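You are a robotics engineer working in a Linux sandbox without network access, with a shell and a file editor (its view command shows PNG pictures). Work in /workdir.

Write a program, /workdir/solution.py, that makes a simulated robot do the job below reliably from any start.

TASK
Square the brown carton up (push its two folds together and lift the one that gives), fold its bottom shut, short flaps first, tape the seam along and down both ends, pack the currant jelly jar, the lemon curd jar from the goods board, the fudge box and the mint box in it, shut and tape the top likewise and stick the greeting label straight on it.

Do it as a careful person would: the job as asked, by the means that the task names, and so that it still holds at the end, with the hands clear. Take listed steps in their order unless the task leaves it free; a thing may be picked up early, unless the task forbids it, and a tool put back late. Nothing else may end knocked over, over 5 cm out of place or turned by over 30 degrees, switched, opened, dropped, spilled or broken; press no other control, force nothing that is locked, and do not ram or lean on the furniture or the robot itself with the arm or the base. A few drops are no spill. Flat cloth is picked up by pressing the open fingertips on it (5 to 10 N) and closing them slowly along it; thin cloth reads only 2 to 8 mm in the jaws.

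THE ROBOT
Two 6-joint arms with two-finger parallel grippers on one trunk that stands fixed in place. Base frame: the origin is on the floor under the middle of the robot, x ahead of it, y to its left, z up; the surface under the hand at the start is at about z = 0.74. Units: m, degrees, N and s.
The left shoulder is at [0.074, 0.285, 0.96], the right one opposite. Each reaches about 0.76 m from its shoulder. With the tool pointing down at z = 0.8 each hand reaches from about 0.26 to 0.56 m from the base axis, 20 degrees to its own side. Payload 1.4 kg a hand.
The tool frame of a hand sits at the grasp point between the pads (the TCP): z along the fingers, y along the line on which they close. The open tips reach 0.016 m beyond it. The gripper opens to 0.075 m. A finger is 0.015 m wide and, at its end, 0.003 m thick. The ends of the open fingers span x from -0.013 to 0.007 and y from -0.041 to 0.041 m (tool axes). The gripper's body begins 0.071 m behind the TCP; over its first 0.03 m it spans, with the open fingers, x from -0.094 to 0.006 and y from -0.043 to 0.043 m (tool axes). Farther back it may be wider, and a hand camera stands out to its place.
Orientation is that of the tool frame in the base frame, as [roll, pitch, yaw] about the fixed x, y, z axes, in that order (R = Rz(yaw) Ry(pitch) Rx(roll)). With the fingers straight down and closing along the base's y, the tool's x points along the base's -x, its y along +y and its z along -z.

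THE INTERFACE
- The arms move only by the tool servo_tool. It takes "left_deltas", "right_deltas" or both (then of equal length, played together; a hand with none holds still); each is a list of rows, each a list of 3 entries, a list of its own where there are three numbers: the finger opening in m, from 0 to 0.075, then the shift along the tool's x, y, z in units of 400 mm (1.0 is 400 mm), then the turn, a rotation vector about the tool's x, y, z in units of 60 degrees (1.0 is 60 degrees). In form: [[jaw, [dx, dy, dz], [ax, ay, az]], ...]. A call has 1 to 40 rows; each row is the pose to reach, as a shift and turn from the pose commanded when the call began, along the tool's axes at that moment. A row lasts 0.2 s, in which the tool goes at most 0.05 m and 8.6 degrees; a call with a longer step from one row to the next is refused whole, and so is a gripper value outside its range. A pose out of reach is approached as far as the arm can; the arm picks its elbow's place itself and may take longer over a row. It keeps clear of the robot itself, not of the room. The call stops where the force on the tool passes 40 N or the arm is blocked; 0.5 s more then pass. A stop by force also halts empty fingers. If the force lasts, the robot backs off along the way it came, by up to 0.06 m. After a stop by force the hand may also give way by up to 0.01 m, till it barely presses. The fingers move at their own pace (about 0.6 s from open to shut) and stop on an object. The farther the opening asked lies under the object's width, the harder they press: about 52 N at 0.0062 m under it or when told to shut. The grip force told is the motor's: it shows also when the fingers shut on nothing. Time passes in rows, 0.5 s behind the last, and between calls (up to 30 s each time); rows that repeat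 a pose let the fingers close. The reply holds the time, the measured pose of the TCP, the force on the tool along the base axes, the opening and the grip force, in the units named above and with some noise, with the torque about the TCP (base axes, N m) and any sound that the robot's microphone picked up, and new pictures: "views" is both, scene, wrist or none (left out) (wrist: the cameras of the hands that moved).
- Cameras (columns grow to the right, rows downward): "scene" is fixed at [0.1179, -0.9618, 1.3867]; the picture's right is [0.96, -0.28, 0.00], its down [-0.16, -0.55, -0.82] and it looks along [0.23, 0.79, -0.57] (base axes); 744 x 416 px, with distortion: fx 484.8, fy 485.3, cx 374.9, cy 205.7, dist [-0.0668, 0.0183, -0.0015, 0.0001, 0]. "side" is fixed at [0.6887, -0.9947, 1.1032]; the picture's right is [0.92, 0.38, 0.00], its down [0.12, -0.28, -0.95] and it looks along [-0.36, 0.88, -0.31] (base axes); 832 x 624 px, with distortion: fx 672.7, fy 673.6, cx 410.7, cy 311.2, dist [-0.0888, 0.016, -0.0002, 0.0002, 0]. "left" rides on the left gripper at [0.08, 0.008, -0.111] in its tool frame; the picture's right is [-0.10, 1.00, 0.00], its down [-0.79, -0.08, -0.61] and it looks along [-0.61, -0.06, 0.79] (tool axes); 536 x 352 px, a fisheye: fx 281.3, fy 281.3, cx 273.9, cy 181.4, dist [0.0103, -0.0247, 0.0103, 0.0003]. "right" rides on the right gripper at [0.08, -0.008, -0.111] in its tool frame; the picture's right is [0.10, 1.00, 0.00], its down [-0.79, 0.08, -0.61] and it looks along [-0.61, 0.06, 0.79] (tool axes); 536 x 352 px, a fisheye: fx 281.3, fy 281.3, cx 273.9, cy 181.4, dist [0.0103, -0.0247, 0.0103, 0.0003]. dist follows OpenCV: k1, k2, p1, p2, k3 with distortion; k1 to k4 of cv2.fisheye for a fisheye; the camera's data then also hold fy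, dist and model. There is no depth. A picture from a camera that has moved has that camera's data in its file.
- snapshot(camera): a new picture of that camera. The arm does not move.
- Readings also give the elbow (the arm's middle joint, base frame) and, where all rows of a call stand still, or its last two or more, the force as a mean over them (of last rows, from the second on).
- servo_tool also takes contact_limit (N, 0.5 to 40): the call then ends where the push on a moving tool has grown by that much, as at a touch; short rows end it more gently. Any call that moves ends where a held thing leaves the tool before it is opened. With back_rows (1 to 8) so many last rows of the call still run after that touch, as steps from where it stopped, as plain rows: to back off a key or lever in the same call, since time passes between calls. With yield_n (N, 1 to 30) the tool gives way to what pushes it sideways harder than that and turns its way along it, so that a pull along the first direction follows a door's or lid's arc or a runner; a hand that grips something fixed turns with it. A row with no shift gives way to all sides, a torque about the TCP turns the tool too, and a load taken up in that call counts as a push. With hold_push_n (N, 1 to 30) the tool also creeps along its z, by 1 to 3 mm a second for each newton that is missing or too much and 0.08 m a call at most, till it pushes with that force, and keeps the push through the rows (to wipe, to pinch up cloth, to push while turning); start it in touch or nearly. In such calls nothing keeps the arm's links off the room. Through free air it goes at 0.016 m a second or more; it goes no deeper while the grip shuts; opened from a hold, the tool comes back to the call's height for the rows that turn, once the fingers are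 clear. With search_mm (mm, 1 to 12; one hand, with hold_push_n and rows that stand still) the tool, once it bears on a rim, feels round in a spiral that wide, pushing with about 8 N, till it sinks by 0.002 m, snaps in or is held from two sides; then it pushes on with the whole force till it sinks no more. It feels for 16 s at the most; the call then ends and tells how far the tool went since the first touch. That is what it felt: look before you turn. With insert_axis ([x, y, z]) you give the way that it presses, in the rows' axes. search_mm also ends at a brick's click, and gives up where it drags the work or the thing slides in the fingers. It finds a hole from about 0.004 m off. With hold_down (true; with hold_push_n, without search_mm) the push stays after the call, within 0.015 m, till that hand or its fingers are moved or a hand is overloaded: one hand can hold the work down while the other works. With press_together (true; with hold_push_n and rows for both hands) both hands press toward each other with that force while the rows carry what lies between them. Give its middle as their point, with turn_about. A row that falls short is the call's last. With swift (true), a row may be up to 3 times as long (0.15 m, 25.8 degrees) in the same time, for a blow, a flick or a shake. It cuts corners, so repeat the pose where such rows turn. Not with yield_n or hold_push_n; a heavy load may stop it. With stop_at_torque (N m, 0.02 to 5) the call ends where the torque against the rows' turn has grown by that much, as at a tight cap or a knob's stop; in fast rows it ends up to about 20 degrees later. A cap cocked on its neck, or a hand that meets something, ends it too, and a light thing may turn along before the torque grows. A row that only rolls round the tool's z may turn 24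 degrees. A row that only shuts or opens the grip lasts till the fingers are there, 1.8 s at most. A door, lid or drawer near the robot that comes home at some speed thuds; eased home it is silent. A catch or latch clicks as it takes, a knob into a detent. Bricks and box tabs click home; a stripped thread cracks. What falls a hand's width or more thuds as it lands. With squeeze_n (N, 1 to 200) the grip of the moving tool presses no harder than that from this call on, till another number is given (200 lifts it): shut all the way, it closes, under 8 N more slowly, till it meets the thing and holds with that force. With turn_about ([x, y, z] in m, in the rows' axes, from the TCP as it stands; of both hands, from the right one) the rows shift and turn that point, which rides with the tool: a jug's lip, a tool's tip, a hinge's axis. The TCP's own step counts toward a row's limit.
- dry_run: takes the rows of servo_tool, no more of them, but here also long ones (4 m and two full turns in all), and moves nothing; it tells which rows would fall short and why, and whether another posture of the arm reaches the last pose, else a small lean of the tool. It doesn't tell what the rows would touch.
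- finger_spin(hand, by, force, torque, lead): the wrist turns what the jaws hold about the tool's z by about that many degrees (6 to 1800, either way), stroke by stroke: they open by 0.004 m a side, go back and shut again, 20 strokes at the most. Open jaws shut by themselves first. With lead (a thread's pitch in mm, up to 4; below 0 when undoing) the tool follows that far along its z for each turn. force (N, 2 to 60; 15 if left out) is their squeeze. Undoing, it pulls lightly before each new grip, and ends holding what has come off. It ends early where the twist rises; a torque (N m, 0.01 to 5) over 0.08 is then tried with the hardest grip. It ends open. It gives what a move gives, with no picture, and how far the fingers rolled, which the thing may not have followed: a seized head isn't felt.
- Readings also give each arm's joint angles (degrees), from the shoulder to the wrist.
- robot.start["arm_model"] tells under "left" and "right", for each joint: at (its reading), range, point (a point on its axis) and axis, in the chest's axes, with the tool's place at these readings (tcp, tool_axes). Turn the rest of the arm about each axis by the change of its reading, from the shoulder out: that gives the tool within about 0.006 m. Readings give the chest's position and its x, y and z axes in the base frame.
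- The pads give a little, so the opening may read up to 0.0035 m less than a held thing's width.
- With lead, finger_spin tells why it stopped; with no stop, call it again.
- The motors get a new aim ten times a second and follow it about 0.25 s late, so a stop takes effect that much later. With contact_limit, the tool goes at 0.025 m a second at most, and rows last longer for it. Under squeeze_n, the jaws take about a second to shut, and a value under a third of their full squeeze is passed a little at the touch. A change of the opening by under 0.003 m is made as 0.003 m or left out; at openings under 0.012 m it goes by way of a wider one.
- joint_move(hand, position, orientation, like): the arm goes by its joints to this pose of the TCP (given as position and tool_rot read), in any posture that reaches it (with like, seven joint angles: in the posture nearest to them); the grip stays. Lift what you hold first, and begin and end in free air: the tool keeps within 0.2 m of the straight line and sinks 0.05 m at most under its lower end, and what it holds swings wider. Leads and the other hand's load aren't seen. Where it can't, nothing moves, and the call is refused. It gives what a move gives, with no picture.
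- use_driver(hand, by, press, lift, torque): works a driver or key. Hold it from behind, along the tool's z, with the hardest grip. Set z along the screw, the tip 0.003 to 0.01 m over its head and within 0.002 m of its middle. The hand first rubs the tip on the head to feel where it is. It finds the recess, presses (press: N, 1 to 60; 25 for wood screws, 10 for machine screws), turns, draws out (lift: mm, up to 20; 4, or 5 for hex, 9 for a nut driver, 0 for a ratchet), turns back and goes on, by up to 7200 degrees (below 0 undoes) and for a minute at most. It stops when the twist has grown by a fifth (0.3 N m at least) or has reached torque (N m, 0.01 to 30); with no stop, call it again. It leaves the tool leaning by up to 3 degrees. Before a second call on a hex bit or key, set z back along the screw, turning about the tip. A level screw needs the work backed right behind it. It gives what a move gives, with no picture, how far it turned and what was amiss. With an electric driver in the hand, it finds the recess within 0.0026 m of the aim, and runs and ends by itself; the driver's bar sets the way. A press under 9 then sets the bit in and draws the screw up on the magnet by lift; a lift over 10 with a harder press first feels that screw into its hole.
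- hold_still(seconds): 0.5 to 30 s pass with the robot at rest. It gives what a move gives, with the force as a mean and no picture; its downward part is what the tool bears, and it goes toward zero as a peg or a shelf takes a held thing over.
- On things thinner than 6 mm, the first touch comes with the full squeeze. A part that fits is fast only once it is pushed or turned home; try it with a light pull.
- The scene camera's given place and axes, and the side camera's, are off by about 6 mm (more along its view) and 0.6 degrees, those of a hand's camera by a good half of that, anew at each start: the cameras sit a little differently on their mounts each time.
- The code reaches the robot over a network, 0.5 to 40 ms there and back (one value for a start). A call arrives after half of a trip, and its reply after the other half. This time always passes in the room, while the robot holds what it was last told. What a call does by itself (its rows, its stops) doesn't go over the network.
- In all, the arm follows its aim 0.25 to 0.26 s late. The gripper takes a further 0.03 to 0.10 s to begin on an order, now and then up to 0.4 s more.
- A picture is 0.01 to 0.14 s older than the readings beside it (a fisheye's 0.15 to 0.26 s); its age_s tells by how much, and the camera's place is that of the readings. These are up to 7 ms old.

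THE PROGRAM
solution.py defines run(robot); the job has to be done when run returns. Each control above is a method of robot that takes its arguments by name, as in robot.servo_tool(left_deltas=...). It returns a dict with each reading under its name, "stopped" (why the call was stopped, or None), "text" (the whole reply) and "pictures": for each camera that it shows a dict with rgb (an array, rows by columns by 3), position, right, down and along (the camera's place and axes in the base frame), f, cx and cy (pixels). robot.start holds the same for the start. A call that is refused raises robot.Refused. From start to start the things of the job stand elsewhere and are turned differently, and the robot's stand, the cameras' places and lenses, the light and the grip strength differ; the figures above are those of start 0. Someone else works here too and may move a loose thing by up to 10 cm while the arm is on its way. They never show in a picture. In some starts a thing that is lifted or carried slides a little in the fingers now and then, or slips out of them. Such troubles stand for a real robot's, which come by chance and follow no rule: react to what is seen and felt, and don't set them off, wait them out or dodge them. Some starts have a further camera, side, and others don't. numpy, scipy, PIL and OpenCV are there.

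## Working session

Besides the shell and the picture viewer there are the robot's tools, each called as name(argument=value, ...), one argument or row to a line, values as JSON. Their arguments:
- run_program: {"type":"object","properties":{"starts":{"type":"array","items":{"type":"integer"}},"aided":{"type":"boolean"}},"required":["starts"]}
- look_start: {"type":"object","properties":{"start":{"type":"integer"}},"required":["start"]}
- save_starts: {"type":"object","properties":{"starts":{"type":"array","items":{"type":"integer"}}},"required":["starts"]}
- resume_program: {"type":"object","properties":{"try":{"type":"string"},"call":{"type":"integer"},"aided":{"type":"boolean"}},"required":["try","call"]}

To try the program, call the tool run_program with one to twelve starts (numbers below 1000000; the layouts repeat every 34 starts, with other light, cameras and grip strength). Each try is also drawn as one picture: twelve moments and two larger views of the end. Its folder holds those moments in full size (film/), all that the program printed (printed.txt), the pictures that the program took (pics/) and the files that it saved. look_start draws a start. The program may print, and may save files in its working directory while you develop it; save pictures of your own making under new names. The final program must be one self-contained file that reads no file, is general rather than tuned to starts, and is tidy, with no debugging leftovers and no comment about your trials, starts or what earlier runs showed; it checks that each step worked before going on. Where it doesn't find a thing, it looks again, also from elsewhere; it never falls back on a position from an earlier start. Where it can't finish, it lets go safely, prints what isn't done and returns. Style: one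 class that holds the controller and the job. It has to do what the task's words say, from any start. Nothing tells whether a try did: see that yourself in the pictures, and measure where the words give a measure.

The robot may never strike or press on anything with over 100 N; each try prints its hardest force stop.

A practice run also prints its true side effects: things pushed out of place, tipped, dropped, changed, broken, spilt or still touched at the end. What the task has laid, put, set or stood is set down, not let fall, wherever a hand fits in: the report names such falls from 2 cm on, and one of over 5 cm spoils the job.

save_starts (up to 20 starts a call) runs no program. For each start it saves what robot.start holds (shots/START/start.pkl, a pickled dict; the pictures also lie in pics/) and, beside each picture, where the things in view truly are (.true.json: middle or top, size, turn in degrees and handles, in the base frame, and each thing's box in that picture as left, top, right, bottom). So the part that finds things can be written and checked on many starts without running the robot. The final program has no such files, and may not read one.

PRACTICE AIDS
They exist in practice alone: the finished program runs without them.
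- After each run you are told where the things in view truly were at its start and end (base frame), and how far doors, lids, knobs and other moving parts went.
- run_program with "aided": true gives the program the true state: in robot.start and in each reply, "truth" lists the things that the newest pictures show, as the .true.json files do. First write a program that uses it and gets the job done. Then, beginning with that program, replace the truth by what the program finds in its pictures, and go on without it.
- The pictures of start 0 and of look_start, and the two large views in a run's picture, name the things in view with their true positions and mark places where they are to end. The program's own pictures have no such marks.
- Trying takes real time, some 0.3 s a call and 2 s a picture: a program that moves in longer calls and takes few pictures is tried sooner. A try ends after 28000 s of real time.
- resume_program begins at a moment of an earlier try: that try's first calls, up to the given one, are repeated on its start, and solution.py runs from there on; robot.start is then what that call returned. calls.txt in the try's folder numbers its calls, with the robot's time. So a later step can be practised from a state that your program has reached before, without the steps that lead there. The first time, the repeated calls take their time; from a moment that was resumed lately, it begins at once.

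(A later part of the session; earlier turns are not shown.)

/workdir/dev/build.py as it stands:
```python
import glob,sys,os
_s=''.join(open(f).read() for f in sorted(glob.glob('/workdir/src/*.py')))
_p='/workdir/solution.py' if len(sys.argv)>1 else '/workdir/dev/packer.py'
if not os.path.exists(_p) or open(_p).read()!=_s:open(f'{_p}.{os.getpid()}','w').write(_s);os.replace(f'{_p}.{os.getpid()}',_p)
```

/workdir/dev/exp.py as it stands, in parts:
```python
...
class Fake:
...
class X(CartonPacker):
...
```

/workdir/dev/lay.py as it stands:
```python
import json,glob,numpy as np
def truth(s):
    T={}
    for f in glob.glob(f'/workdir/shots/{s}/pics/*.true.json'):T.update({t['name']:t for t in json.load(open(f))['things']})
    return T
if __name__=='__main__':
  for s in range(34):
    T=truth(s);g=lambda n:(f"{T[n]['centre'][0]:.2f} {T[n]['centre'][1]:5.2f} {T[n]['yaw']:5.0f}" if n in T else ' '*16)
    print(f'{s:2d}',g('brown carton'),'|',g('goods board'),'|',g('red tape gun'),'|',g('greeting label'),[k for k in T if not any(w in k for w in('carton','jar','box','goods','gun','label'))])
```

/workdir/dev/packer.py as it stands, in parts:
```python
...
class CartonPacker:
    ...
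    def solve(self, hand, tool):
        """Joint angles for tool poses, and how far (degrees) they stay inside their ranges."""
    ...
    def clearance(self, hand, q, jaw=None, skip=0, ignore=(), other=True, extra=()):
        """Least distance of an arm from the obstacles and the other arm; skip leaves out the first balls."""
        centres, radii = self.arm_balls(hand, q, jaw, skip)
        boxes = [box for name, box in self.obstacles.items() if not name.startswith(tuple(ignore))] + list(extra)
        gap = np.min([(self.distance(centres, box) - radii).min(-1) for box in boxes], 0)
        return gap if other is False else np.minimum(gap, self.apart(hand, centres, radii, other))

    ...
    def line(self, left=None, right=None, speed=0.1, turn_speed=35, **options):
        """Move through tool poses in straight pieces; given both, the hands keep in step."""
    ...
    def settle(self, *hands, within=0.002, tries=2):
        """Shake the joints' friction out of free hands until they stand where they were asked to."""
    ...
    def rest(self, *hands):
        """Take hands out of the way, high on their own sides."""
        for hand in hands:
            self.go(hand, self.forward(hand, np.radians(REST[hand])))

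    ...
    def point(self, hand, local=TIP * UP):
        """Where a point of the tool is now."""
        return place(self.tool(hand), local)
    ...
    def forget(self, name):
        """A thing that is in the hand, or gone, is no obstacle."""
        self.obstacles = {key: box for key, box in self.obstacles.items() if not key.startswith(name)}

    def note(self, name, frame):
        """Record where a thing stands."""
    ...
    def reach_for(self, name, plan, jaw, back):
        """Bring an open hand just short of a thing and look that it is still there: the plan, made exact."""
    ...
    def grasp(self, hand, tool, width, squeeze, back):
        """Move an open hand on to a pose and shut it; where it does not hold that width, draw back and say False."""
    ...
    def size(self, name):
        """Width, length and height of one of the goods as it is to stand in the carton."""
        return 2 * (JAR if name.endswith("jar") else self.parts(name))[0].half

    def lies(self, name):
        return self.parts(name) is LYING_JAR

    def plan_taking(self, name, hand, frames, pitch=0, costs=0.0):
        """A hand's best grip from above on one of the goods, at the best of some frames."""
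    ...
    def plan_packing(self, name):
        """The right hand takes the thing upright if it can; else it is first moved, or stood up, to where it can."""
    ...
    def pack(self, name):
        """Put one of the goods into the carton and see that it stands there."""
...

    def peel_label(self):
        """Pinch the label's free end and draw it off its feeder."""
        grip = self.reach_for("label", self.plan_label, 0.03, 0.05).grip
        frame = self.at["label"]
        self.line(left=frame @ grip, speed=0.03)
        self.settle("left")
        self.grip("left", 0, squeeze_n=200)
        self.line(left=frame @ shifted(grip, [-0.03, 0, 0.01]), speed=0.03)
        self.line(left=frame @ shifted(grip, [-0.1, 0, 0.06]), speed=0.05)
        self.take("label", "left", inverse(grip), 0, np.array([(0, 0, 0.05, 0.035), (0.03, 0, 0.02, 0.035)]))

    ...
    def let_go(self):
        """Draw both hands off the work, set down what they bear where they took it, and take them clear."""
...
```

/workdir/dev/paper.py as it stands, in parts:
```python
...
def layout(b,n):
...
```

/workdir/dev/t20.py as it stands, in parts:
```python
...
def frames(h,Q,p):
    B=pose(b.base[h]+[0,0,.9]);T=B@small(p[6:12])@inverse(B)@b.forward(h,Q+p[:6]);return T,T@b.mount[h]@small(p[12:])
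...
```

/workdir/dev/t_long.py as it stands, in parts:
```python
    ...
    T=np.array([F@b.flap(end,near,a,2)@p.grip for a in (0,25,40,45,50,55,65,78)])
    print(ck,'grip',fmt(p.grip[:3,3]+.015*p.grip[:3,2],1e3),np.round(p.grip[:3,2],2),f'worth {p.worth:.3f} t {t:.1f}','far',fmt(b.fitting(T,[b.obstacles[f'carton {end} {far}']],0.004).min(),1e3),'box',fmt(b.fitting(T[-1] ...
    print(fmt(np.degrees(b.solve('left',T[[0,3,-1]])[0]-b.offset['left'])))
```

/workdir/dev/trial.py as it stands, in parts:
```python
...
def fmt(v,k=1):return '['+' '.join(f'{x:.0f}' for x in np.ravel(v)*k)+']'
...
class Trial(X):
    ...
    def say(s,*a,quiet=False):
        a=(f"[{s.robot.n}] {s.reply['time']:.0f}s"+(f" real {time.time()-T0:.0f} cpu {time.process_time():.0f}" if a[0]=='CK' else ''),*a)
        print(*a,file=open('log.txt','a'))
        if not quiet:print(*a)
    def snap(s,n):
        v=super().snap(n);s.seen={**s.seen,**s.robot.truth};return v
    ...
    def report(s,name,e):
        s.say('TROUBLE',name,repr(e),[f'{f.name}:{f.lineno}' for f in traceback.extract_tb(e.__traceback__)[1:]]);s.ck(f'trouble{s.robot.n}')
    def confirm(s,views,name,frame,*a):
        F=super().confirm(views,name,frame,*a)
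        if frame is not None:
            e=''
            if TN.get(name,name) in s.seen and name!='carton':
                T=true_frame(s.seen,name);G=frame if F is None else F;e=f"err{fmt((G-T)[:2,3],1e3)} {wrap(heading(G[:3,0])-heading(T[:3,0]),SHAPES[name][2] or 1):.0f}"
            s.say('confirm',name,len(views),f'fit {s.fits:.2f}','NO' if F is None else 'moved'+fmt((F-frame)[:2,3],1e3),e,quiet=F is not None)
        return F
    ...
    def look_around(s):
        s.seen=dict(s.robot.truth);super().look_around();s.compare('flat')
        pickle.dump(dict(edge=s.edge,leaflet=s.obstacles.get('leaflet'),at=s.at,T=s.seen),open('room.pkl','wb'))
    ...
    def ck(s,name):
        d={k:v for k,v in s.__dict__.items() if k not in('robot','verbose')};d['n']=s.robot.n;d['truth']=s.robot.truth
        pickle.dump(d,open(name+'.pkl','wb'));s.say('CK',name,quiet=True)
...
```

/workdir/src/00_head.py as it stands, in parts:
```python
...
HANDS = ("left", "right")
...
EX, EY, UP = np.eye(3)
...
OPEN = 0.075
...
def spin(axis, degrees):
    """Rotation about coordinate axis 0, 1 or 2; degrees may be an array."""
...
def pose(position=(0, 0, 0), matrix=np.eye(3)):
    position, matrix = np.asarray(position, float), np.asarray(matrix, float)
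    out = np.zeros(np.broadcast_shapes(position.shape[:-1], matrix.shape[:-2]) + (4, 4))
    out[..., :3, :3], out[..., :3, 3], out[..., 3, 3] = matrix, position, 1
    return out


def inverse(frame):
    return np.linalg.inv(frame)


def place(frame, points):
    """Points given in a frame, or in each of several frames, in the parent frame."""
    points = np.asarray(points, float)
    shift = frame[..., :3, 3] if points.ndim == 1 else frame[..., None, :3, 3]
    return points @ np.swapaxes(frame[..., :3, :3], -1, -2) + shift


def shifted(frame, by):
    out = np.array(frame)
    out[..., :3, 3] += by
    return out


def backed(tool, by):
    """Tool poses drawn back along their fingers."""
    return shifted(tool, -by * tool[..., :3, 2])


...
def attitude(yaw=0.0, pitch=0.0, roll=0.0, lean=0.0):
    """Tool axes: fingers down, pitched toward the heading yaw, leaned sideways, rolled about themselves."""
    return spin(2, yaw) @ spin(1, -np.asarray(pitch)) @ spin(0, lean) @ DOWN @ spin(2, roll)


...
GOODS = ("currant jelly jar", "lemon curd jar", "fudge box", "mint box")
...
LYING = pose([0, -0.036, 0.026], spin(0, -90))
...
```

```bash
cd /workdir; cat dev/paper.py | head -60; sed -n 75,153p src/10_kin.py; grep -h "keeps\|itself\|own\|out of reach" runs/0[6-9]*/log.txt runs/0[4-6]*/printed.txt | cut -c1-330 | sort | uniq | shuf -n 8 --random-source=/usr/bin/env
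```

```text
"the job on paper: truth instead of pictures, an ideal robot without contacts"
import sys;sys.path.insert(0,'/workdir/dev')
from exp import *
from lay import truth
import time
TN={'tape gun':'red tape gun','label':'greeting label','carton':'brown carton'}
def true_frame(T,name):
    t=T[TN.get(name,name)];F=pose(t['centre'],spin(2,t['yaw']))
    F=F@{'tape gun':pose([.0333,.007,0]),'label':pose(matrix=spin(2,90)),'carton':pose([.075,0,0],spin(0,-90))}.get(name,np.eye(4))
    F[2,3]=.748 if name in GOODS else .7461 if name=='carton' else .74;return F
class Dry(Fake):
    class Refused(Exception):pass
    def __init__(s,n):
        super().__init__(n);s.r=dict(s.start);s.r['stopped']=None;s.r['text']=''
    def servo_tool(s,**k):
        s.r=dict(s.r)
        for h in HANDS:
            rows=k.get(h+'_deltas')
            if not rows:continue
            T=pose(s.r[h+'_position'],Rotation.from_euler('xyz',s.r[h+'_tool_rot'],degrees=True).as_matrix())@pose(np.array(rows[-1][1])*.4,rotation(np.radians(rows[-1][2])*60))
            s.r[h+'_position']=T[:3,3];s.r[h+'_tool_rot']=Rotation.from_matrix(T[:3,:3]).as_euler('xyz',degrees=True);s.r[h+'_width']=rows[-1][0];n=len(rows)
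        s.r['time']+=n*.2+.5;return s.r
    def snapshot(s,camera):return s.r
    def hold_still(s,seconds):s.r['time']+=seconds;return s.r
def layout(b,n):
    T={}
    for k in(n,n+34):
        if os.path.exists(f'/workdir/shots/{k}'):T.update(truth(k))
    import glob
    for f in glob.glob('/workdir/runs/06[78]_start*/survey.pkl'):
        if int(f.split('start')[1].split('/')[0])%34==n:
            c=f'/workdir/tmp/T{n}.pkl'
            if not os.path.exists(c):pickle.dump(pickle.load(open(f,'rb'))['T'],open(c,'wb'))
            T.update(pickle.load(open(c,'rb')))
    if 'brown carton' not in T:
        t=T['brown carton inside'];T['brown carton']=dict(centre=np.array(t['top'])+.045*spin(2,t['yaw'])[:,1],yaw=t['yaw'])
    C=true_frame(T,'carton');co=place(C,np.c_[options([-.18,.18],[0],[-.128,.128]).T])
    if 'red tape gun' not in T:T['red tape gun']=dict(centre=[T['brown carton']['centre'][0]+.05,co[:,1].min()-.14,.77],yaw=0)
    if 'goods board' not in T:T['goods board']=dict(centre=np.mean([T[k]['centre'] for k in GOODS if k in T],0),yaw=T['mint box']['yaw'])
    for name in(*SHAPES,'carton'):b.note(name,true_frame(T,name))
    f=f'/workdir/tmp/room{n}.pkl'
    if os.path.exists(f):r=pickle.load(open(f,'rb'));b.edge,b.obstacles['leaflet']=r['edge'],r['leaflet'];[b.note(k,v) for k,v in r.get('at',{}).items()]
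    else:
        b.edge=max(.17,min(co[:,0].min()-.02,b.at['goods board'][0,3]-.13));foot=max(co[:,0].max()+.04,b.at['label'][0,3]+.05)
        b.obstacles['leaflet']=block(pose([foot,b.at['label'][1,3]-.32,.74],spin(1,30))@pose([.05,0,.14]),[.1,.47,.38])
    b.obstacles['table']=brick([b.edge+.5,0,.64],[1,2,.2]);b.right_end=min(b.at['tape gun'][1,3]-.1,-.6)

def draw(b,S=420,extra=()):
    "top view"
    im=np.full((int(.85*S),int(1.25*S),3),255,np.uint8);px=lambda p:np.int32(np.c_[(.45-p[:,1])*S,(.9-p[:,0])*S])
    for k,o in sorted(b.obstacles.items(),key=lambda kv:kv[0]!='table'):
        c=place(o.frame,options([-1,1],[-1,1],[-1,1]).T*o.half)
        if k=='leaflet':
            c=place(o.frame,options(np.linspace(-1,1,30),np.linspace(-1,1,30),np.linspace(-1,1,30)).T*o.half);c=c[(c[:,2]>.74)&(c[:,2]<.76)]
        if o.rounding:cv2.circle(im,tuple(px(o.frame[None,:3,3])[0].tolist()),int(o.rounding*S),(0,0,200),1)
        else:cv2.polylines(im,[cv2.convexHull(px(c))],True,(0,100,180) if 'carton' in k else (0,0,0),1)
    for p,col in extra:
        for u in px(np.reshape(p,(-1,3))):cv2.circle(im,tuple(u.tolist()),2,col,-1)
    return im
            forces.append((9.81 * self.load[hand].mass * UP, self.load[hand].centre))
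        return forces

    def burden(self, hand, q):
        """The joint torques that these forces take."""
        tool, places, turns = self.chain(hand, q)
        return sum(np.cross(turns, place(tool, point) - places) @ force for force, point in self.forces(hand))

    def tool(self, hand):
        """True tool pose now."""
        return self.forward(hand, self.joints(hand))

    def aimed(self, hand):
        """The tool pose last asked for."""
        return self.forward(hand, self.goal[hand])

    def width(self, hand):
        return self.reply[hand + "_width"]

    # ------------------------------------------------------------------ clearance

    @staticmethod
    def hand_balls(jaw):
        """Balls (x, y, z, radius in tool axes) that cover the gripper; the fingertips come first."""
        finger = [(0, 0.0015, 0.012, 0.003), (-0.004, 0.0015, 0.004, 0.004), (0.002, 0.002, -0.008, 0.004),
                  (-0.018, 0.002, -0.008, 0.004), (0, 0.003, -0.022, 0.006), (-0.015, 0.003, -0.022, 0.006),
                  (-0.031, 0.003, -0.022, 0.006)]
        finger += [(x, 0.009, -0.04, 0.009) for x in (-0.003, -0.025, -0.047)]
        finger += [(x, 0.019, -0.058, 0.01) for x in np.linspace(-0.004, -0.084, 5)]
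        balls = [(x, s * (jaw / 2 + y), z, r) for x, y, z, r in finger for s in (-1, 1)]
        balls += [(x, y, -0.07, 0.012) for x in np.linspace(-0.006, -0.082, 4) for y in (-0.032, 0, 0.032)]
        balls += [(-0.085, 0, -0.097, 0.015)] + [(-0.044, 0, z, 0.031) for z in (-0.1, -0.13, -0.16)]
        balls += [(x, 0, -0.128, 0.009) for x in (0, 0.02, 0.04, 0.06)] + [(0.087, 0, -0.12, 0.02)]
        return np.array(balls)

    def arm_balls(self, hand, q, jaw=None, skip=0):
        """Centres and radii of balls that cover the hand, its load and the arm."""
        tool, places, turns = self.chain(hand, q)
        local = self.hand_balls(self.jaw[hand] if jaw is None else jaw)[skip:]
        if self.load[hand] is not None:
            local = np.vstack([local, self.load[hand].balls])
        centres = place(tool, local[:, :3])
        shoulder, elbow, wrist, centre = (places[..., i, :] for i in range(1, 5))
        motor = -SIDE[hand] * turns[..., 4, :]
        arm = [(centre + 0.045 * motor, 0.036), (centre + 0.068 * motor, 0.035), (wrist, 0.045),
               ((wrist + centre) / 2, 0.035), (0.35 * shoulder + 0.65 * elbow, 0.04)]
        crook = elbow + 0.057 * (wrist - elbow) + 0.231 * np.cross(wrist - elbow, turns[..., 2, :])
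        arm += [(elbow + across * turns[..., 2, :], 0.052) for across in (-0.015, 0.015)]
        arm += [(crook + (wrist - crook) * t, 0.042) for t in (0, 0.17, 0.34, 0.51, 0.68, 0.85)]
        return (np.concatenate([centres, np.stack([p for p, _ in arm], -2)], -2),
                np.r_[local[:, 3], [r for _, r in arm]])

    @staticmethod
    def distance(points, box):
        p = np.abs((points - box.frame[:3, 3]) @ box.frame[:3, :3]) - box.half
        flat = p[..., :2] + box.rounding
        flat = np.linalg.norm(np.maximum(flat, 0), axis=-1) + np.minimum(flat.max(-1), 0) - box.rounding
        return np.hypot(np.maximum(flat, 0), np.maximum(p[..., 2], 0)) + np.minimum(np.maximum(flat, p[..., 2]), 0)

    def clearance(self, hand, q, jaw=None, skip=0, ignore=(), other=True, extra=()):
        """Least distance of an arm from the obstacles and the other arm; skip leaves out the first balls."""
        centres, radii = self.arm_balls(hand, q, jaw, skip)
        boxes = [box for name, box in self.obstacles.items() if not name.startswith(tuple(ignore))] + list(extra)
        gap = np.min([(self.distance(centres, box) - radii).min(-1) for box in boxes], 0)
        return gap if other is False else np.minimum(gap, self.apart(hand, centres, radii, other))

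    def apart(self, hand, centres, radii, other=True):
        """Least distance of an arm's balls from the other arm, as it stands or at given joint angles."""
        theirs, sizes = self.arm_balls(MATE[hand], self.goal[MATE[hand]] if other is True else other, skip=FINGERTIPS)
        big, large = (radii > 0.009) | (radii < 0.0035), sizes > 0.009
        gaps = np.linalg.norm(centres[..., big, None, :] - theirs[..., None, large, :], axis=-1)
        return (gaps - radii[big, None] - sizes[large]).min((-1, -2)) - 0.01

    def fitting(self, tools, solids, jaw, skip=0):
        """Least distance of the gripper alone from some solids."""
        balls = self.hand_balls(jaw)[skip:]
        centres = place(tools, balls[:, :3])
        return np.min([(self.distance(centres, solid) - balls[:, 3]).min(-1) for solid in solids], 0)

[99] 192s put_down:1820 r[477 -573 779] e[-1 -1 8] o13/4 r0 w21.8 
[88] 192s put_down:1866 l[317 178 761] e[-3 -0 0] o5/2 r0 w52.4 
[330] 736s put_down:1903 r[436 -625 772] e[1 -1 1] o14/4 r1 w21.9 
[36] 88s put_down:1864 l[436 140 788] e[-1 1 -0] o9/2 r0 w53.2 
[595] 1334s put_down:1905 r[427 -609 912] e[0 -0 3] o14/4 r1 w21.7 
[329] 774s put_down:1884 l[318 29 785] e[-0 1 0] o7/1 r0 w52.9 F[0 1 3] q[0 1 0 -0 0 0] 
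[82] 162s put_down:1820 r[447 -669 778] e[1 -2 7] o13/3 r1 w21.7 
[661] 1434s put_down:1884 r[446 -583 757] e[-1 1 0] o11/1 r0 w21.7 F[-1 1 2] q[0 1 0 0 0 0] 
```

```bash
cd /workdir; grep -h "out of reach\|fall short\|short of" runs/*/log.txt runs/*/printed.txt | cut -c1-420 | sort | uniq | shuf -n 6 --random-source=/usr/bin/env; cat > /tmp/p.py <<'EOF'
import sys;sys.path.insert(0,'/workdir/dev')
from paper import *
b=X(Fake(26));layout(b,26);b.forget('carton');b.forget('fudge box');b.forget('curr');b.forget('lemon')
name='mint box';F=b.at[name];print(F[:3,3],b.edge)
for turn in (0,90,180,270):
  for lean in (-30,-15,0,15,30):
    o=''
    for pitch in (-40,-25,-10,0,10,25,40):
        T=F@pose([0,0,.04],spin(2,turn)@spin(1,lean)@spin(2,90)@attitude(0,pitch));TT=np.array([backed(T,.06),T,shifted(T,.03*UP)])
        q,m=b.solve('left',TT);c=b.clearance('left',q,jaw=OPEN,ignore=[name,'goods board','table'],other=False).min()
        o+=f' {pitch:3d}:{c*1e3:4.0f}/{m.min():<4.0f}' if m.min()>0 else ' '*14
    if o.strip():print(f'{turn:3d} {lean:3d}',o)
p=b.plan_packing(name);print(p.hand,p.worth,(F@p.grip).round(2))
EOF
OMP_NUM_THREADS=1 python3 /tmp/p.py
```

```text
   [131] None ['left hand out of reach, approached as far as the arm can: row 7 (row 7: the arm would meet the other arm; short by 0.01 m and 2.0 degrees)']
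dict_keys(['stopped', 'text', 'right hand would fall short', 'truth', 'pictures'])
   [435] None ['right hand out of reach, approached as far as the arm can: row 13 (row 13: the arm would meet the other arm; short by 0.005 m and 1.0 degrees)']
right hand would fall short: row 35, 36, 37, 38, 39, 40 (row 35: the arm would meet the robot's body; short by 0.004 m and 1.0 degrees; no clear posture reaches the last pose from here; it does with the tool turned by [-29.0, -8.0, -2.0] degrees about the base axes) ['stopped', 'text', 'right hand would fall short', 'pictures']
right hand would fall short: row 1 (row 1: joint 4 at its end (1 is at the shoulder); short by 0.261 m and 0.0 degrees; no clear posture reaches the last pose from here)
   extra: ['right hand out of reach, approached as far as the arm can: row 6 (row 6: joint 4 at its end (1 is at the shoulder); short by 0.007 m and 4.0 degrees)']
[0.21  0.237 0.748] 0.22305700053277
  0 -30  -40: -50/3                                                                                       
  0 -15  -40: -43/10   -25: -48/1                    0: -40/1                                             
  0   0  -40: -39/17   -25: -40/12   -10: -37/12     0: -36/14    10: -35/1                               
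  0  15  -40: -33/26   -25: -32/24   -10: -24/24     0: -19/18    10: -15/9                               
  0  30  -40: -35/28   -25: -22/27   -10:  -8/25     0:  -5/21    10:  -5/14    25:  -5/4                 
 90 -30  -40: -73/13   -25: -68/15   -10: -50/5                                                           
 90 -15  -40: -63/4    -25: -62/5                                                                         
180 -30  -40: -16/9    -25:  -5/15   -10:  -5/20     0:  -5/22    10:  -4/24    25:  -4/25    40:  -2/19  
180 -15  -40: -19/17   -25: -12/25   -10: -10/31     0: -11/33    10: -12/29    25: -14/25    40: -17/16  
180   0  -40: -24/23   -25: -26/33   -10: -27/28     0: -28/22    10: -29/17    25: -30/12    40: -32/10  
180  15  -40: -41/27   -25: -40/31   -10: -40/20     0: -40/12    10: -40/6                               
180  30  -40: -41/29   -25: -48/27   -10: -48/14     0: -47/5                                             
270 -30  -40:  29/15   -25:   5/28   -10: -16/30     0: -37/21    10: -68/11                              
270 -15  -40:  27/16   -25:  20/29   -10:  -6/30     0: -31/22    10: -51/13                              
270   0  -40:  24/15   -25:  26/27   -10:  12/34     0:  -1/26    10: -18/18    25: -49/6                 
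270  15  -40:  23/11   -25:  22/22   -10:   8/32     0:  -5/32    10: -21/25    25: -51/15    40: -56/6   
270  30  -40:  16/5    -25:  10/15   -10:  -6/23     0: -17/29    10: -32/33    25: -57/26    40: -56/18  
left -0.02785765542091711 [[-0.1   1.    0.    0.21]
 [ 1.    0.1   0.    0.24]
 [ 0.    0.   -1.    0.79]
 [ 0.    0.    0.    1.  ]]
```

```bash
cd /workdir; cat > /tmp/e.py <<'EOF'
import sys;sys.path.insert(0,'/workdir/dev'); from sub import sub
sub('80_','''pitch=0, costs=0.0):
        """A hand's best grip from above on one of the goods, at the best of some frames."""''','''pitch=0, costs=0.0, lengthwise=False):
        """A hand's best grip from above on one of the goods, at the best of some frames."""''',
'spin(2, np.arange(0, 360, 15 if jar else 180)))','spin(2, 90 * lengthwise + np.arange(0, 360, 15 if jar else 180)))',
'''        own = LYING if self.lies(name) else np.eye(4)
''','''        own, sizes = LYING if self.lies(name) else np.eye(4), self.size(name)
''',
'''held=plan.grip, relay=None, worth=plan.worth)''','''held=plan.grip, span=sizes[0], relay=None,
                                   worth=plan.worth)''',
'''        ways = (HANDS, (45, -45, 57, -57)) if self.lies(name) else (["left"], (10, 0, 20, 30, 40))
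        for hand, pitch in itertools.product(*ways):
            take = self.plan_taking(name, hand, [self.at[name] @ own], pitch)
            put = self.plan_taking(name, hand, spots, pitch, costs)
            worth = min(take.worth, put.worth, self.plan_taking(name, "right", [put.frame]).worth)
            plans.append(SimpleNamespace(hand=hand, grip=own @ take.grip, held=take.grip,
''','''        ways = (HANDS, (45, -45, 57, -57)) if self.lies(name) else (["left"], (10, 0, 20, 30, 40, -12, -25))
        for lengthwise, hand, pitch in itertools.product(range(1 + name.endswith("box")), *ways):
            take = self.plan_taking(name, hand, [self.at[name] @ own], pitch, 0, lengthwise)
            put = self.plan_taking(name, hand, spots, pitch, costs, lengthwise)
            worth = min(take.worth, put.worth, self.plan_taking(name, "right", [put.frame]).worth) - 0.009 * lengthwise
            plans.append(SimpleNamespace(hand=hand, grip=own @ take.grip, held=take.grip, span=sizes[lengthwise],
''','hand, tool, (width, length, height) = plan.hand','hand, tool, (_, length, height) = plan.hand','self.grasp(hand, tool, width + 0.001,','self.grasp(hand, tool, plan.span + 0.001,')
sub('82_','''        """Pinch the label's free end and draw it off its feeder."""
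        grip = self.reach_for("label", self.plan_label, 0.03, 0.05).grip
        frame = self.at["label"]
        self.line(left=frame @ grip, speed=0.03)
        self.settle("left")
        self.grip("left", 0, squeeze_n=200)
        self.line(left=frame @ shifted(grip, [-0.03, 0, 0.01]), speed=0.03)
        self.line(left=frame @ shifted(grip, [-0.1, 0, 0.06]), speed=0.05)
        self.take("label", "left", inverse(grip), 0, np.array([(0, 0, 0.05, 0.035), (0.03, 0, 0.02, 0.035)]))
''','''        """Pinch the label's free end and draw it off its feeder; while it stays there, reach deeper."""
        for deeper in (0, 0.004, 0.008):
            grip = self.reach_for("label", self.plan_label, 0.03, 0.05).grip
            frame = self.at["label"]
            self.line(left=frame @ shifted(grip, deeper * EX), speed=0.03)
            self.settle("left")
            self.grip("left", 0, squeeze_n=200)
            self.line(left=frame @ shifted(grip, [-0.03, 0, 0.01]), speed=0.03)
            self.line(left=frame @ shifted(grip, [-0.1, 0, 0.06]), speed=0.05, hold=2)
            if self.confirm([self.snap("left")], "label", frame) is None:
                balls = np.array([(0, 0, 0.05, 0.035), (0.03, 0, 0.02, 0.035)])
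                return self.take("label", "left", inverse(grip), 0, balls)
        raise RuntimeError("the label does not come off its feeder")
''')
sub('55_','(name.endswith("box") or self.lies(name))','(name.endswith(("box", "label")) or self.lies(name))')
sub('00_','[("red", (0.047, 0.031, 0.075))','[("scarlet", (0.047, 0.031, 0.075))')
EOF
python3 /tmp/e.py; python3 dev/build.py; awk 'length>120' src/*.py
cat > dev/labx.py <<'EOF'
"practice of the label's peel and of the near box"
import sys;sys.path.insert(0,'/workdir/dev')
from trial import *
class LX(Trial):
    def grip(s,hand,jaw,*a,**k):
        f=sys._getframe(1).f_code.co_name
        if f in('peel_label','grasp'):s.snap(hand)
        r=super().grip(hand,jaw,*a,**k)
        if f in('peel_label','grasp'):
            s.snap(hand);s.say('grip',f,r,'tip in label',fmt(place(inverse(s.at['label']),s.point(hand)),1e3),s.seen.get('greeting label',{}).get('centre'))
        return r
    def plan_label(s):
        p=super().plan_label();s.say('plan label',f'{p.worth:.3f}',fmt(p.grip[:3,2],100),fmt(p.grip[:3,0],100));return p
    def plan_packing(s,name):
        p=super().plan_packing(name);s.say('plan',name,p.hand,f'{p.worth:.3f}',p.span,fmt((s.at[name]@p.grip)[:3,2],100),None if p.relay is None else fmt(p.relay[:3,3],1e3));return p
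    def bring(s,*a):pass
    def lower_in(s,name):raise RuntimeError('done')
def labx(robot,carton,prog):
    b=LX(robot);b.verbose=('put_down','grasp','peel_label');b.look_around();b.ck('s0');b.rest(*HANDS);b.shear=0
    for st in prog:
        try:
            if st=='label':
                b.bends={k:90. for k in b.bends};b.note('carton',carton);b.peel_label();b.say('peeled',b.seen.get('greeting label'))
            else:
                b.bends={k:90.*(k[0]=='bottom') for k in b.bends};b.note('carton',carton);b.pack(st)
        except Exception as e:b.report(st,e);b.let_go()
EOF
cat > solution.py <<'EOF'
import sys;sys.path.insert(0,'/workdir/dev')
from labx import *
def run(robot):
    me=int(os.getcwd().split('_start')[-1])
    if me%34==25:labx(robot,pose([.433,-.238,.7928],spin(2,120)),['label'])
    else:labx(robot,pose([.391,-.256,.7928],spin(2,106)),['fudge box','mint box','label'])
EOF
cat >> /tmp/p.py <<'EOF'
for n in range(34):
    b=X(Fake(n));layout(b,n);b.forget('carton');b.forget('curr');b.forget('lemon');o=''
    if min(b.at[k][0,3] for k in GOODS[2:])>.31:continue
    for name in GOODS[2:]:
        t=time.time();p=b.plan_packing(name);o+=f' | {p.hand} {p.worth:.3f} {p.span} {(b.at[name]@p.grip)[:3,2].round(2)} {time.time()-t:.1f}s';b.forget(name)
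    print(n,o)
EOF
OMP_NUM_THREADS=1 python3 /tmp/p.py | tail -14
```

```text
270   0  -40:  24/15   -25:  26/27   -10:  12/34     0:  -1/26    10: -18/18    25: -49/6                 
270  15  -40:  23/11   -25:  22/22   -10:   8/32     0:  -5/32    10: -21/25    25: -51/15    40: -56/6   
270  30  -40:  16/5    -25:  10/15   -10:  -6/23     0: -17/29    10: -32/33    25: -57/26    40: -56/18  
left -0.0009999999999999992 [[-0.97 -0.1  -0.21  0.21]
 [-0.09  1.   -0.02  0.24]
 [ 0.21  0.   -0.98  0.79]
 [ 0.    0.    0.    1.  ]]
0  | right 0.003 0.05 [ 0.  0. -1.] 0.0s | right 0.003 0.05 [ 0.  0. -1.] 0.0s
13  | right 0.008 0.05 [ 0.  0. -1.] 0.0s | right 0.008 0.05 [ 0.  0. -1.] 0.0s
16  | left 0.008 0.05 [ 0.05  0.16 -0.98] 0.5s | left 0.008 0.05 [ 0.05  0.17 -0.98] 0.4s
20  | left 0.008 0.05 [-0.02 -0.17 -0.98] 0.5s | left 0.008 0.05 [-0.02 -0.17 -0.98] 0.4s
21  | left 0.008 0.05 [ 0.  0. -1.] 0.5s | right 0.000 0.05 [ 0.  0. -1.] 0.0s
26  | left 0.008 0.05 [-0.02  0.17 -0.98] 0.5s | left -0.001 0.07 [-0.21 -0.02 -0.98] 0.5s
28  | right 0.008 0.05 [ 0.  0. -1.] 0.0s | right 0.008 0.05 [ 0.  0. -1.] 0.0s
```

run_program(
  starts=[93,94],
  aided=true,
)

```text
start 93: the program ran to its end; ended at 94 s after 44 calls; force stops 0; side effects: visit label is still touched; picture: runs/099_start93/film.png
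truly, at the start (base frame, m): brown carton middle [0.39, -0.267, 0.742], turned -100.0 degrees; currant jelly jar middle [0.277, 0.053, 0.784], turned 35.0 degrees; brown carton inside top [0.346, -0.259, 0.818], turned -100.0 degrees; lemon curd jar middle [0.351, 0.104, 0.784], turned 35.0 degrees; fudge box middle [0.331, -0.026, 0.769], turned 35.0 degrees; mint box middle [0.405, 0.026, 0.769], turned 35.0 degrees; greeting label middle [0.569, -0.01, 0.815], turned -78.0 degrees; brown carton left bottom flap middle [0.311, -0.222, 0.748], turned to 0.0 degrees (shut 90.0, open 0.0); brown carton front bottom flap middle [0.302, -0.251, 0.742], turned to 0.0 degrees (shut 90.0, open 0.0); brown carton left wall middle [0.395, -0.237, 0.748], turned to 2.0 degrees (shut 90.0, open 0.0); brown carton back bottom flap middle [0.276, -0.399, 0.751], turned to 0.0 degrees (shut 90.0, open 0.0); brown carton back wall middle [0.363, -0.414, 0.751], turned to 178.0 degrees (shut 90.0, open 0.0); brown carton left top flap middle [0.479, -0.252, 0.748], turned to 0.0 degrees (shut 90.0, open 0.0); brown carton right bottom flap middle [0.275, -0.429, 0.744], turned to -0.0 degrees (shut 90.0, open 0.0); brown carton front top flap middle [0.477, -0.282, 0.742], turned to 0.0 degrees (shut 90.0, open 0.0); brown carton right wall middle [0.358, -0.444, 0.744], turned to 2.0 degrees (shut 90.0, open 0.0)
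truly, at the end (base frame, m): brown carton middle [0.39, -0.267, 0.742], turned -100.0 degrees; currant jelly jar middle [0.277, 0.053, 0.784], turned 35.0 degrees; brown carton inside top [0.346, -0.259, 0.818], turned -100.0 degrees; lemon curd jar middle [0.351, 0.104, 0.784], turned 35.0 degrees; fudge box middle [0.331, -0.026, 0.769], turned 35.0 degrees; mint box middle [0.405, 0.026, 0.769], turned 35.0 degrees; greeting label middle [0.46, -0.029, 0.847], turned -79.0 degrees; goods board middle [0.341, 0.039, 0.744], turned 35.0 degrees; label feeder middle [0.594, -0.005, 0.777], turned -78.0 degrees; brown carton right wall middle [0.358, -0.444, 0.744], turned to 2.0 degrees (shut 90.0, open 0.0); brown carton left wall middle [0.395, -0.237, 0.748], turned to 2.0 degrees (shut 90.0, open 0.0); brown carton back wall middle [0.363, -0.414, 0.751], turned to 178.0 degrees (shut 90.0, open 0.0); brown carton right bottom flap middle [0.275, -0.429, 0.744], turned to -0.0 degrees (shut 90.0, open 0.0); brown carton back bottom flap middle [0.276, -0.399, 0.751], turned to 0.0 degrees (shut 90.0, open 0.0); brown carton left bottom flap middle [0.311, -0.222, 0.748], turned to 0.0 degrees (shut 90.0, open 0.0); brown carton left top flap middle [0.479, -0.252, 0.748], turned to 0.0 degrees (shut 90.0, open 0.0)
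truly, parts that move: brown carton left bottom flap turns from 90 (shut) to 0 (open) degrees: 0 at the start, 0 to 0 on the way, 0 at the end; brown carton front bottom flap turns from 90 (shut) to 0 (open) degrees: 0 at the start, 0 to 0 on the way, 0 at the end; brown carton left wall turns from 90 (shut) to 0 (open) degrees: 2 at the start, 2 to 2 on the way, 2 at the end; brown carton back bottom flap turns from 90 (shut) to 0 (open) degrees: 0 at the start, 0 to 0 on the way, 0 at the end; brown carton back wall turns from 90 (shut) to 0 (open) degrees: 178 at the start, 178 to 178 on the way, 178 at the end; brown carton left top flap turns from 90 (shut) to 0 (open) degrees: 0 at the start, 0 to 0 on the way, 0 at the end; brown carton right bottom flap turns from 90 (shut) to 0 (open) degrees: -0 at the start, -0 to -0 on the way, -0 at the end; brown carton front top flap turns from 90 (shut) to 0 (open) degrees: 0 at the start, 0 to 0 on the way, 0 at the end
[29] 37s flat [377 -343 746] -100 err [0 -3 -0] [-0 0 -0] shear 88/88 fit 0.00 
[31] 74s plan label 0.006 [76 -50 -41] [44 87 -23]
[37] 86s peel_label:2408 l[536 -25 818] e[1 -1 4] o6/1 r1 w30.0 
[40] 90s peel_label:2410 l[537 -24 822] e[3 -0 8] o7/2 r2 w0.3 
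[41] 90s grip peel_label 0.0003 tip in label [-36 -1 82] [0.571, -0.009, 0.824]
[42] 91s peel_label:2411 l[506 -30 823] e[1 -0 -1] o5/0 r1 w0.3 
[43] 94s peel_label:2412 l[436 -42 872] e[-0 -1 -2] o4/0 r0 w0.3 
[44] 94s confirm label 1 fit 0.75 NO err[113 11] -1
[44] 94s peeled {'name': 'greeting label', 'centre': [0.46, -0.029, 0.847], 'size': [0.076, 0.114, 0.0], 'yaw': -79.0, 'tilt': 41, 'foot_top_z': [0.811, 0.882]}

start 94: the program ran to its end; ended at 336 s after 192 calls; force stops 0; side effects: none; picture: runs/099_start94/film.png
truly, at the start (base frame, m): brown carton middle [0.372, -0.094, 0.742], turned -62.0 degrees; currant jelly jar middle [0.308, 0.153, 0.784], turned -175.0 degrees; brown carton inside top [0.332, -0.114, 0.818], turned -62.0 degrees; lemon curd jar middle [0.219, 0.144, 0.784], turned -175.0 degrees; fudge box middle [0.299, 0.247, 0.769], turned -175.0 degrees; mint box middle [0.21, 0.238, 0.769], turned -175.0 degrees; greeting label middle [0.513, 0.164, 0.815], turned -94.0 degrees; brown carton left bottom flap middle [0.283, -0.107, 0.748], turned to 0.0 degrees (shut 90.0, open 0.0); brown carton front bottom flap middle [0.293, -0.135, 0.742], turned to 0.0 degrees (shut 90.0, open 0.0); goods board middle [0.259, 0.195, 0.744], turned -175.0 degrees; brown carton left wall middle [0.358, -0.067, 0.748], turned to 2.0 degrees (shut 90.0, open 0.0); brown carton left top flap middle [0.433, -0.028, 0.748], turned to 0.0 degrees (shut 90.0, open 0.0); brown carton front top flap middle [0.451, -0.053, 0.742], turned to 0.0 degrees (shut 90.0, open 0.0); label feeder middle [0.539, 0.162, 0.777], turned -94.0 degrees; brown carton back bottom flap middle [0.363, -0.268, 0.751], turned to 0.0 degrees (shut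 90.0, open 0.0); brown carton back wall middle [0.441, -0.227, 0.751], turned to 178.0 degrees (shut 90.0, open 0.0)
truly, at the end (base frame, m): brown carton middle [0.372, -0.094, 0.742], turned -62.0 degrees; currant jelly jar middle [0.308, 0.153, 0.784], turned -174.0 degrees; brown carton inside top [0.332, -0.115, 0.818], turned -62.0 degrees; lemon curd jar middle [0.219, 0.144, 0.784], turned -174.0 degrees; fudge box middle [0.357, 0.009, 0.769], turned 121.0 degrees; mint box middle [0.462, -0.046, 0.772], turned -108.0 degrees; greeting label middle [0.47, 0.165, 0.792], turned -94.0 degrees; red tape gun middle [0.392, -0.49, 0.769], turned -16.0 degrees; brown carton right bottom flap middle [0.38, -0.293, 0.744], turned to -0.0 degrees (shut 90.0, open 0.0); brown carton back bottom flap middle [0.363, -0.268, 0.751], turned to 0.0 degrees (shut 90.0, open 0.0); brown carton right wall middle [0.456, -0.254, 0.744], turned to 2.0 degrees (shut 90.0, open 0.0); goods board middle [0.259, 0.195, 0.744], turned -174.0 degrees; brown carton back wall middle [0.441, -0.227, 0.751], turned to 178.0 degrees (shut 90.0, open 0.0); label feeder middle [0.539, 0.162, 0.777], turned -94.0 degrees; brown carton right top flap middle [0.531, -0.214, 0.744], turned to -0.0 degrees (shut 90.0, open 0.0); brown carton back top flap middle [0.52, -0.185, 0.751], turned to -0.0 degrees (shut 90.0, open 0.0)
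truly, parts that move: brown carton left bottom flap turns from 90 (shut) to 0 (open) degrees: 0 at the start, 0 to 0 on the way, 0 at the end; brown carton front bottom flap turns from 90 (shut) to 0 (open) degrees: 0 at the start, 0 to 0 on the way, 0 at the end; brown carton left wall turns from 90 (shut) to 0 (open) degrees: 2 at the start, 2 to 2 on the way, 2 at the end; brown carton left top flap turns from 90 (shut) to 0 (open) degrees: 0 at the start, 0 to 0.5 on the way, 0.4 at the end; brown carton front top flap turns from 90 (shut) to 0 (open) degrees: 0 at the start, 0 to 0.1 on the way, 0 at the end; brown carton back bottom flap turns from 90 (shut) to 0 (open) degrees: 0 at the start, 0 to 0 on the way, 0 at the end; brown carton back wall turns from 90 (shut) to 0 (open) degrees: 178 at the start, 178 to 178 on the way, 178 at the end; brown carton right bottom flap turns from 90 (shut) to 0 (open) degrees: -0 at the start, -0 to -0 on the way, -0 at the end
[-2 3 -4] o5/1 r0 w69.7 
[111] 216s put_down:1981 l[460 -54 780] e[2 -1 9] o12/1 r0 w69.7 
[112] 217s put_down:1983 l[459 -54 780] e[2 -1 11] o22/2 r1 w69.7 F[2 -0 5] q[0 2 1 -0 1 -0] 
[114] 219s plan mint box right 0.008 0.05 [0 0 -100] None
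[117] 228s confirm mint box 1 fit 0.55 NO err[-2 -3] -1
[120] 231s found mint box [468 -45] err [7 2] 0
[120] 231s plan mint box right 0.008 0.05 [0 0 -100] None
[122] 233s confirm mint box 1 fit 0.53 NO err[7 2] 0
[125] 236s found mint box [464 -44] err [3 3] 1
[129] 243s grasp:1624 r[460 -39 775] e[2 3 6] o10/1 r1 w75.0 
[132] 248s grasp:1626 r[459 -41 770] e[1 1 1] o2/0 r0 w49.8 
[133] 248s grip grasp 0.0498 tip in label [-35 -209 30] [0.513, 0.164, 0.815]
[134] 250s TROUBLE mint box RuntimeError('done') ['pack:2380', 'lower_in:17']
[139] 255s put_down:1978 r[458 -41 871] e[0 1 0] o3/0 r0 w49.8 
[140] 256s put_down:1979 r[456 -42 793] e[-3 -1 -6] o4/0 r1 w49.8 
[142] 260s put_down:1981 r[459 -42 773] e[1 -0 2] o5/1 r0 w49.8 
[143] 261s put_down:1983 r[458 -42 769] e[0 0 0] o10/1 r0 w49.8 F[4 2 4] q[-0 1 1 -1 0 0] 
[147] 270s plan label 0.006 [88 0 -47] [0 -100 0]
[152] 281s peel_label:2408 l[469 169 818] e[0 0 4] o3/0 r0 w30.0 
[155] 284s peel_label:2410 l[471 169 824] e[3 0 10] o7/1 r2 w0.3 
[156] 284s grip peel_label 0.0003 tip in label [-36 0 84] [0.516, 0.164, 0.824]
[157] 286s peel_label:2411 l[440 171 827] e[1 0 3] o2/0 r0 w0.3 
[158] 289s peel_label:2412 l[369 175 877] e[0 -0 3] o4/1 r0 w0.3 
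[159] 289s plan label 0.006 [88 0 -47] [0 -100 0]
[162] 293s confirm label 1 fit 0.62 NO err[70 -2] 0
[165] 296s found label [494 168] err [24 3] 10
[165] 296s plan label 0.006 [88 0 -47] [0 100 0]
[169] 306s peel_label:2408 l[446 189 814] e[2 -0 -0] o1/1 r0 w30.0 
[172] 310s peel_label:2410 l[445 189 815] e[1 -0 1] o1/0 r0 w0.0 
[173] 310s grip peel_label 0.0 tip in label [-34 -0 75] [0.47, 0.165, 0.792]
[174] 311s peel_label:2411 l[409 191 823] e[-1 1 -2] o3/0 r0 w0.0 
[175] 314s peel_label:2412 l[340 192 876] e[-0 -1 1] o4/1 r0 w0.0 
[176] 314s plan label 0.006 [88 0 -47] [0 100 0]
[180] 320s peel_label:2408 l[463 205 816] e[1 -0 1] o3/1 r0 w30.0 
[182] 321s peel_label:2410 l[463 205 815] e[1 -0 1] o3/1 r0 w0.0 
[183] 321s grip peel_label 0.0 tip in label [-30 -0 75] [0.47, 0.165, 0.792]
[184] 323s peel_label:2411 l[423 213 823] e[-1 0 -2] o4/1 r0 w0.0 
[185] 326s peel_label:2412 l[358 223 879] e[2 -2 4] o5/1 r1 w0.0 
[186] 326s TROUBLE label RuntimeError('the label does not come off its feeder') ['peel_label:2416']
```

```bash
cd /workdir; echo empty; grep -h " \(lookout\|dab\|lay_label\):" runs/08[6-9]*/log.txt runs/09*/log.txt | grep "lookout" | grep -o "w[-0-9]*\.[0-9]" | sort | uniq -c | sort -k1nr | head -8; echo label; grep -h "\(peel_label\|lay_label\):.* l\[" runs/08[4-9]*/log.txt runs/09[0-3]*/log.txt | grep -o "w[-0-9]*\.[0-9]" | sort | uniq -c| sort -k1nr | head -8; ls runs/099_start93/pics | tail -12 | tr '\n' ' '; ls runs/099_start94/pics | grep png | tail -22| tr '\n' ' '; grep -v "^\[[0-9]*\] [0-9]*s \(lookout\|survey\|rest\|inspect\|reach_for\)" runs/099_start94/log.txt | sed -n '/TROUBLE fudge/,/plan mint box right/p' | cut -c1-150; grep "confirm label" runs/099_start94/log.txt
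```

```text
empty
   1317 w0.0
      6 w37.8
      4 w37.6
      4 w41.3
      3 w27.5
      3 w32.7
      3 w36.2
      3 w38.8
label
     50 w0.3
     33 w14.3
     25 w0.2
     20 w0.4
     11 w30.0
      9 w14.0
      9 w14.1
      9 w14.2
033_left.json 033_left.png 034_right.json 034_right.png 042_left.json 042_left.png 047_left.json 047_left.png 049_left.json 049_left.png 053_left.json 053_left.png 125_left.png 127_left.png 140_right.png 143_right.png 145_right.png 149_right.png 155_right.png 157_right.png 178_left.png 181_left.png 183_left.png 186_left.png 189_left.png 193_left.png 195_left.png 199_left.png 202_left.png 205_left.png 207_left.png 210_left.png 212_left.png 215_left.png [87] 179s TROUBLE fudge box RuntimeError('done') ['pack:2380', 'lower_in:17']
[87] 179s real 272 cpu 61 CK trouble87
[88] 180s let_go:2492 r[342 5 916] e[-0 -2 -3] o9/1 r1 w50.1 
[89] 181s let_go:2493 r[342 5 916] e[-0 -1 -3] o9/1 r1 w50.1 
[90] 182s leave:1634 l[360 444 964] e[-1 0 -1] o3/1 r0 w74.7 
[91] 183s leave:1635 l[360 444 964] e[-1 0 -1] o3/1 r0 w74.7 
[92] 184s put_down:1978 r[344 6 906] e[1 -0 -3] o6/1 r1 w50.1 
[93] 186s put_down:1979 r[344 6 797] e[1 0 -2] o4/1 r1 w50.1 
[94] 188s put_down:1981 r[342 6 771] e[-0 0 -0] o4/1 r1 w50.1 
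[95] 189s put_down:1983 r[342 6 769] e[-0 -1 -0] o8/1 r0 w50.1 F[0 2 4] q[0 1 0 -0 0 0] 
[96] 190s leave:1634 r[341 5 768] e[-1 -1 -1] o4/1 r1 w75.0 
[97] 192s leave:1635 r[340 5 823] e[-2 -2 -6] o11/1 r1 w75.0 
[99] 196s plan mint box left -0.003 0.07 [-21 -2 -98] [459 -50 740]
[102] 201s confirm mint box 1 fit 1.03 moved[-0 0] err[-6 3] 1
[103] 203s grasp:1624 l[201 240 778] e[-0 -1 0] o4/0 r0 w74.7 
[105] 205s grasp:1626 l[201 240 777] e[-1 -1 -0] o3/1 r0 w69.7 
[106] 205s grip grasp 0.0697 tip in label [-312 52 37] [0.513, 0.164, 0.815]
[107] 206s lift:1971 l[201 239 807] e[0 -1 -1] o4/1 r0 w69.7 
[108] 211s put_down:1978 l[459 -52 809] e[2 1 1] o5/1 r1 w69.7 
[109] 212s put_down:1979 l[456 -50 796] e[-2 3 -4] o5/1 r0 w69.7 
[111] 216s put_down:1981 l[460 -54 780] e[2 -1 9] o12/1 r0 w69.7 
[112] 217s put_down:1983 l[459 -54 780] e[2 -1 11] o22/2 r1 w69.7 F[2 -0 5] q[0 2 1 -0 1 -0] 
[113] 218s leave:1634 l[457 -53 770] e[-1 -0 1] o7/1 r1 w75.0 
[114] 219s leave:1635 l[459 -41 824] e[-3 -0 -4] o11/1 r1 w75.0 
[114] 219s plan mint box right 0.008 0.05 [0 0 -100] None
[151] 278s confirm label 1 fit 1.14 moved[-1 0] err[-6 2] 0
[159] 289s confirm label 1 fit 0.94 moved[19 -28] err[122 -30] 4
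[162] 293s confirm label 1 fit 0.62 NO err[70 -2] 0
[165] 296s confirm label 1 fit 0.56 moved[-13 2] err[24 3] 10
[167] 302s confirm label 1 fit 0.64 moved[-15 20] err[9 23] 2
[176] 314s confirm label 1 fit 0.85 moved[49 4] err[59 27] -5
[178] 316s confirm label 1 fit 0.70 moved[13 12] err[22 35] -7
[186] 326s confirm label 1 fit 0.86 moved[36 1] err[59 35] -14
```

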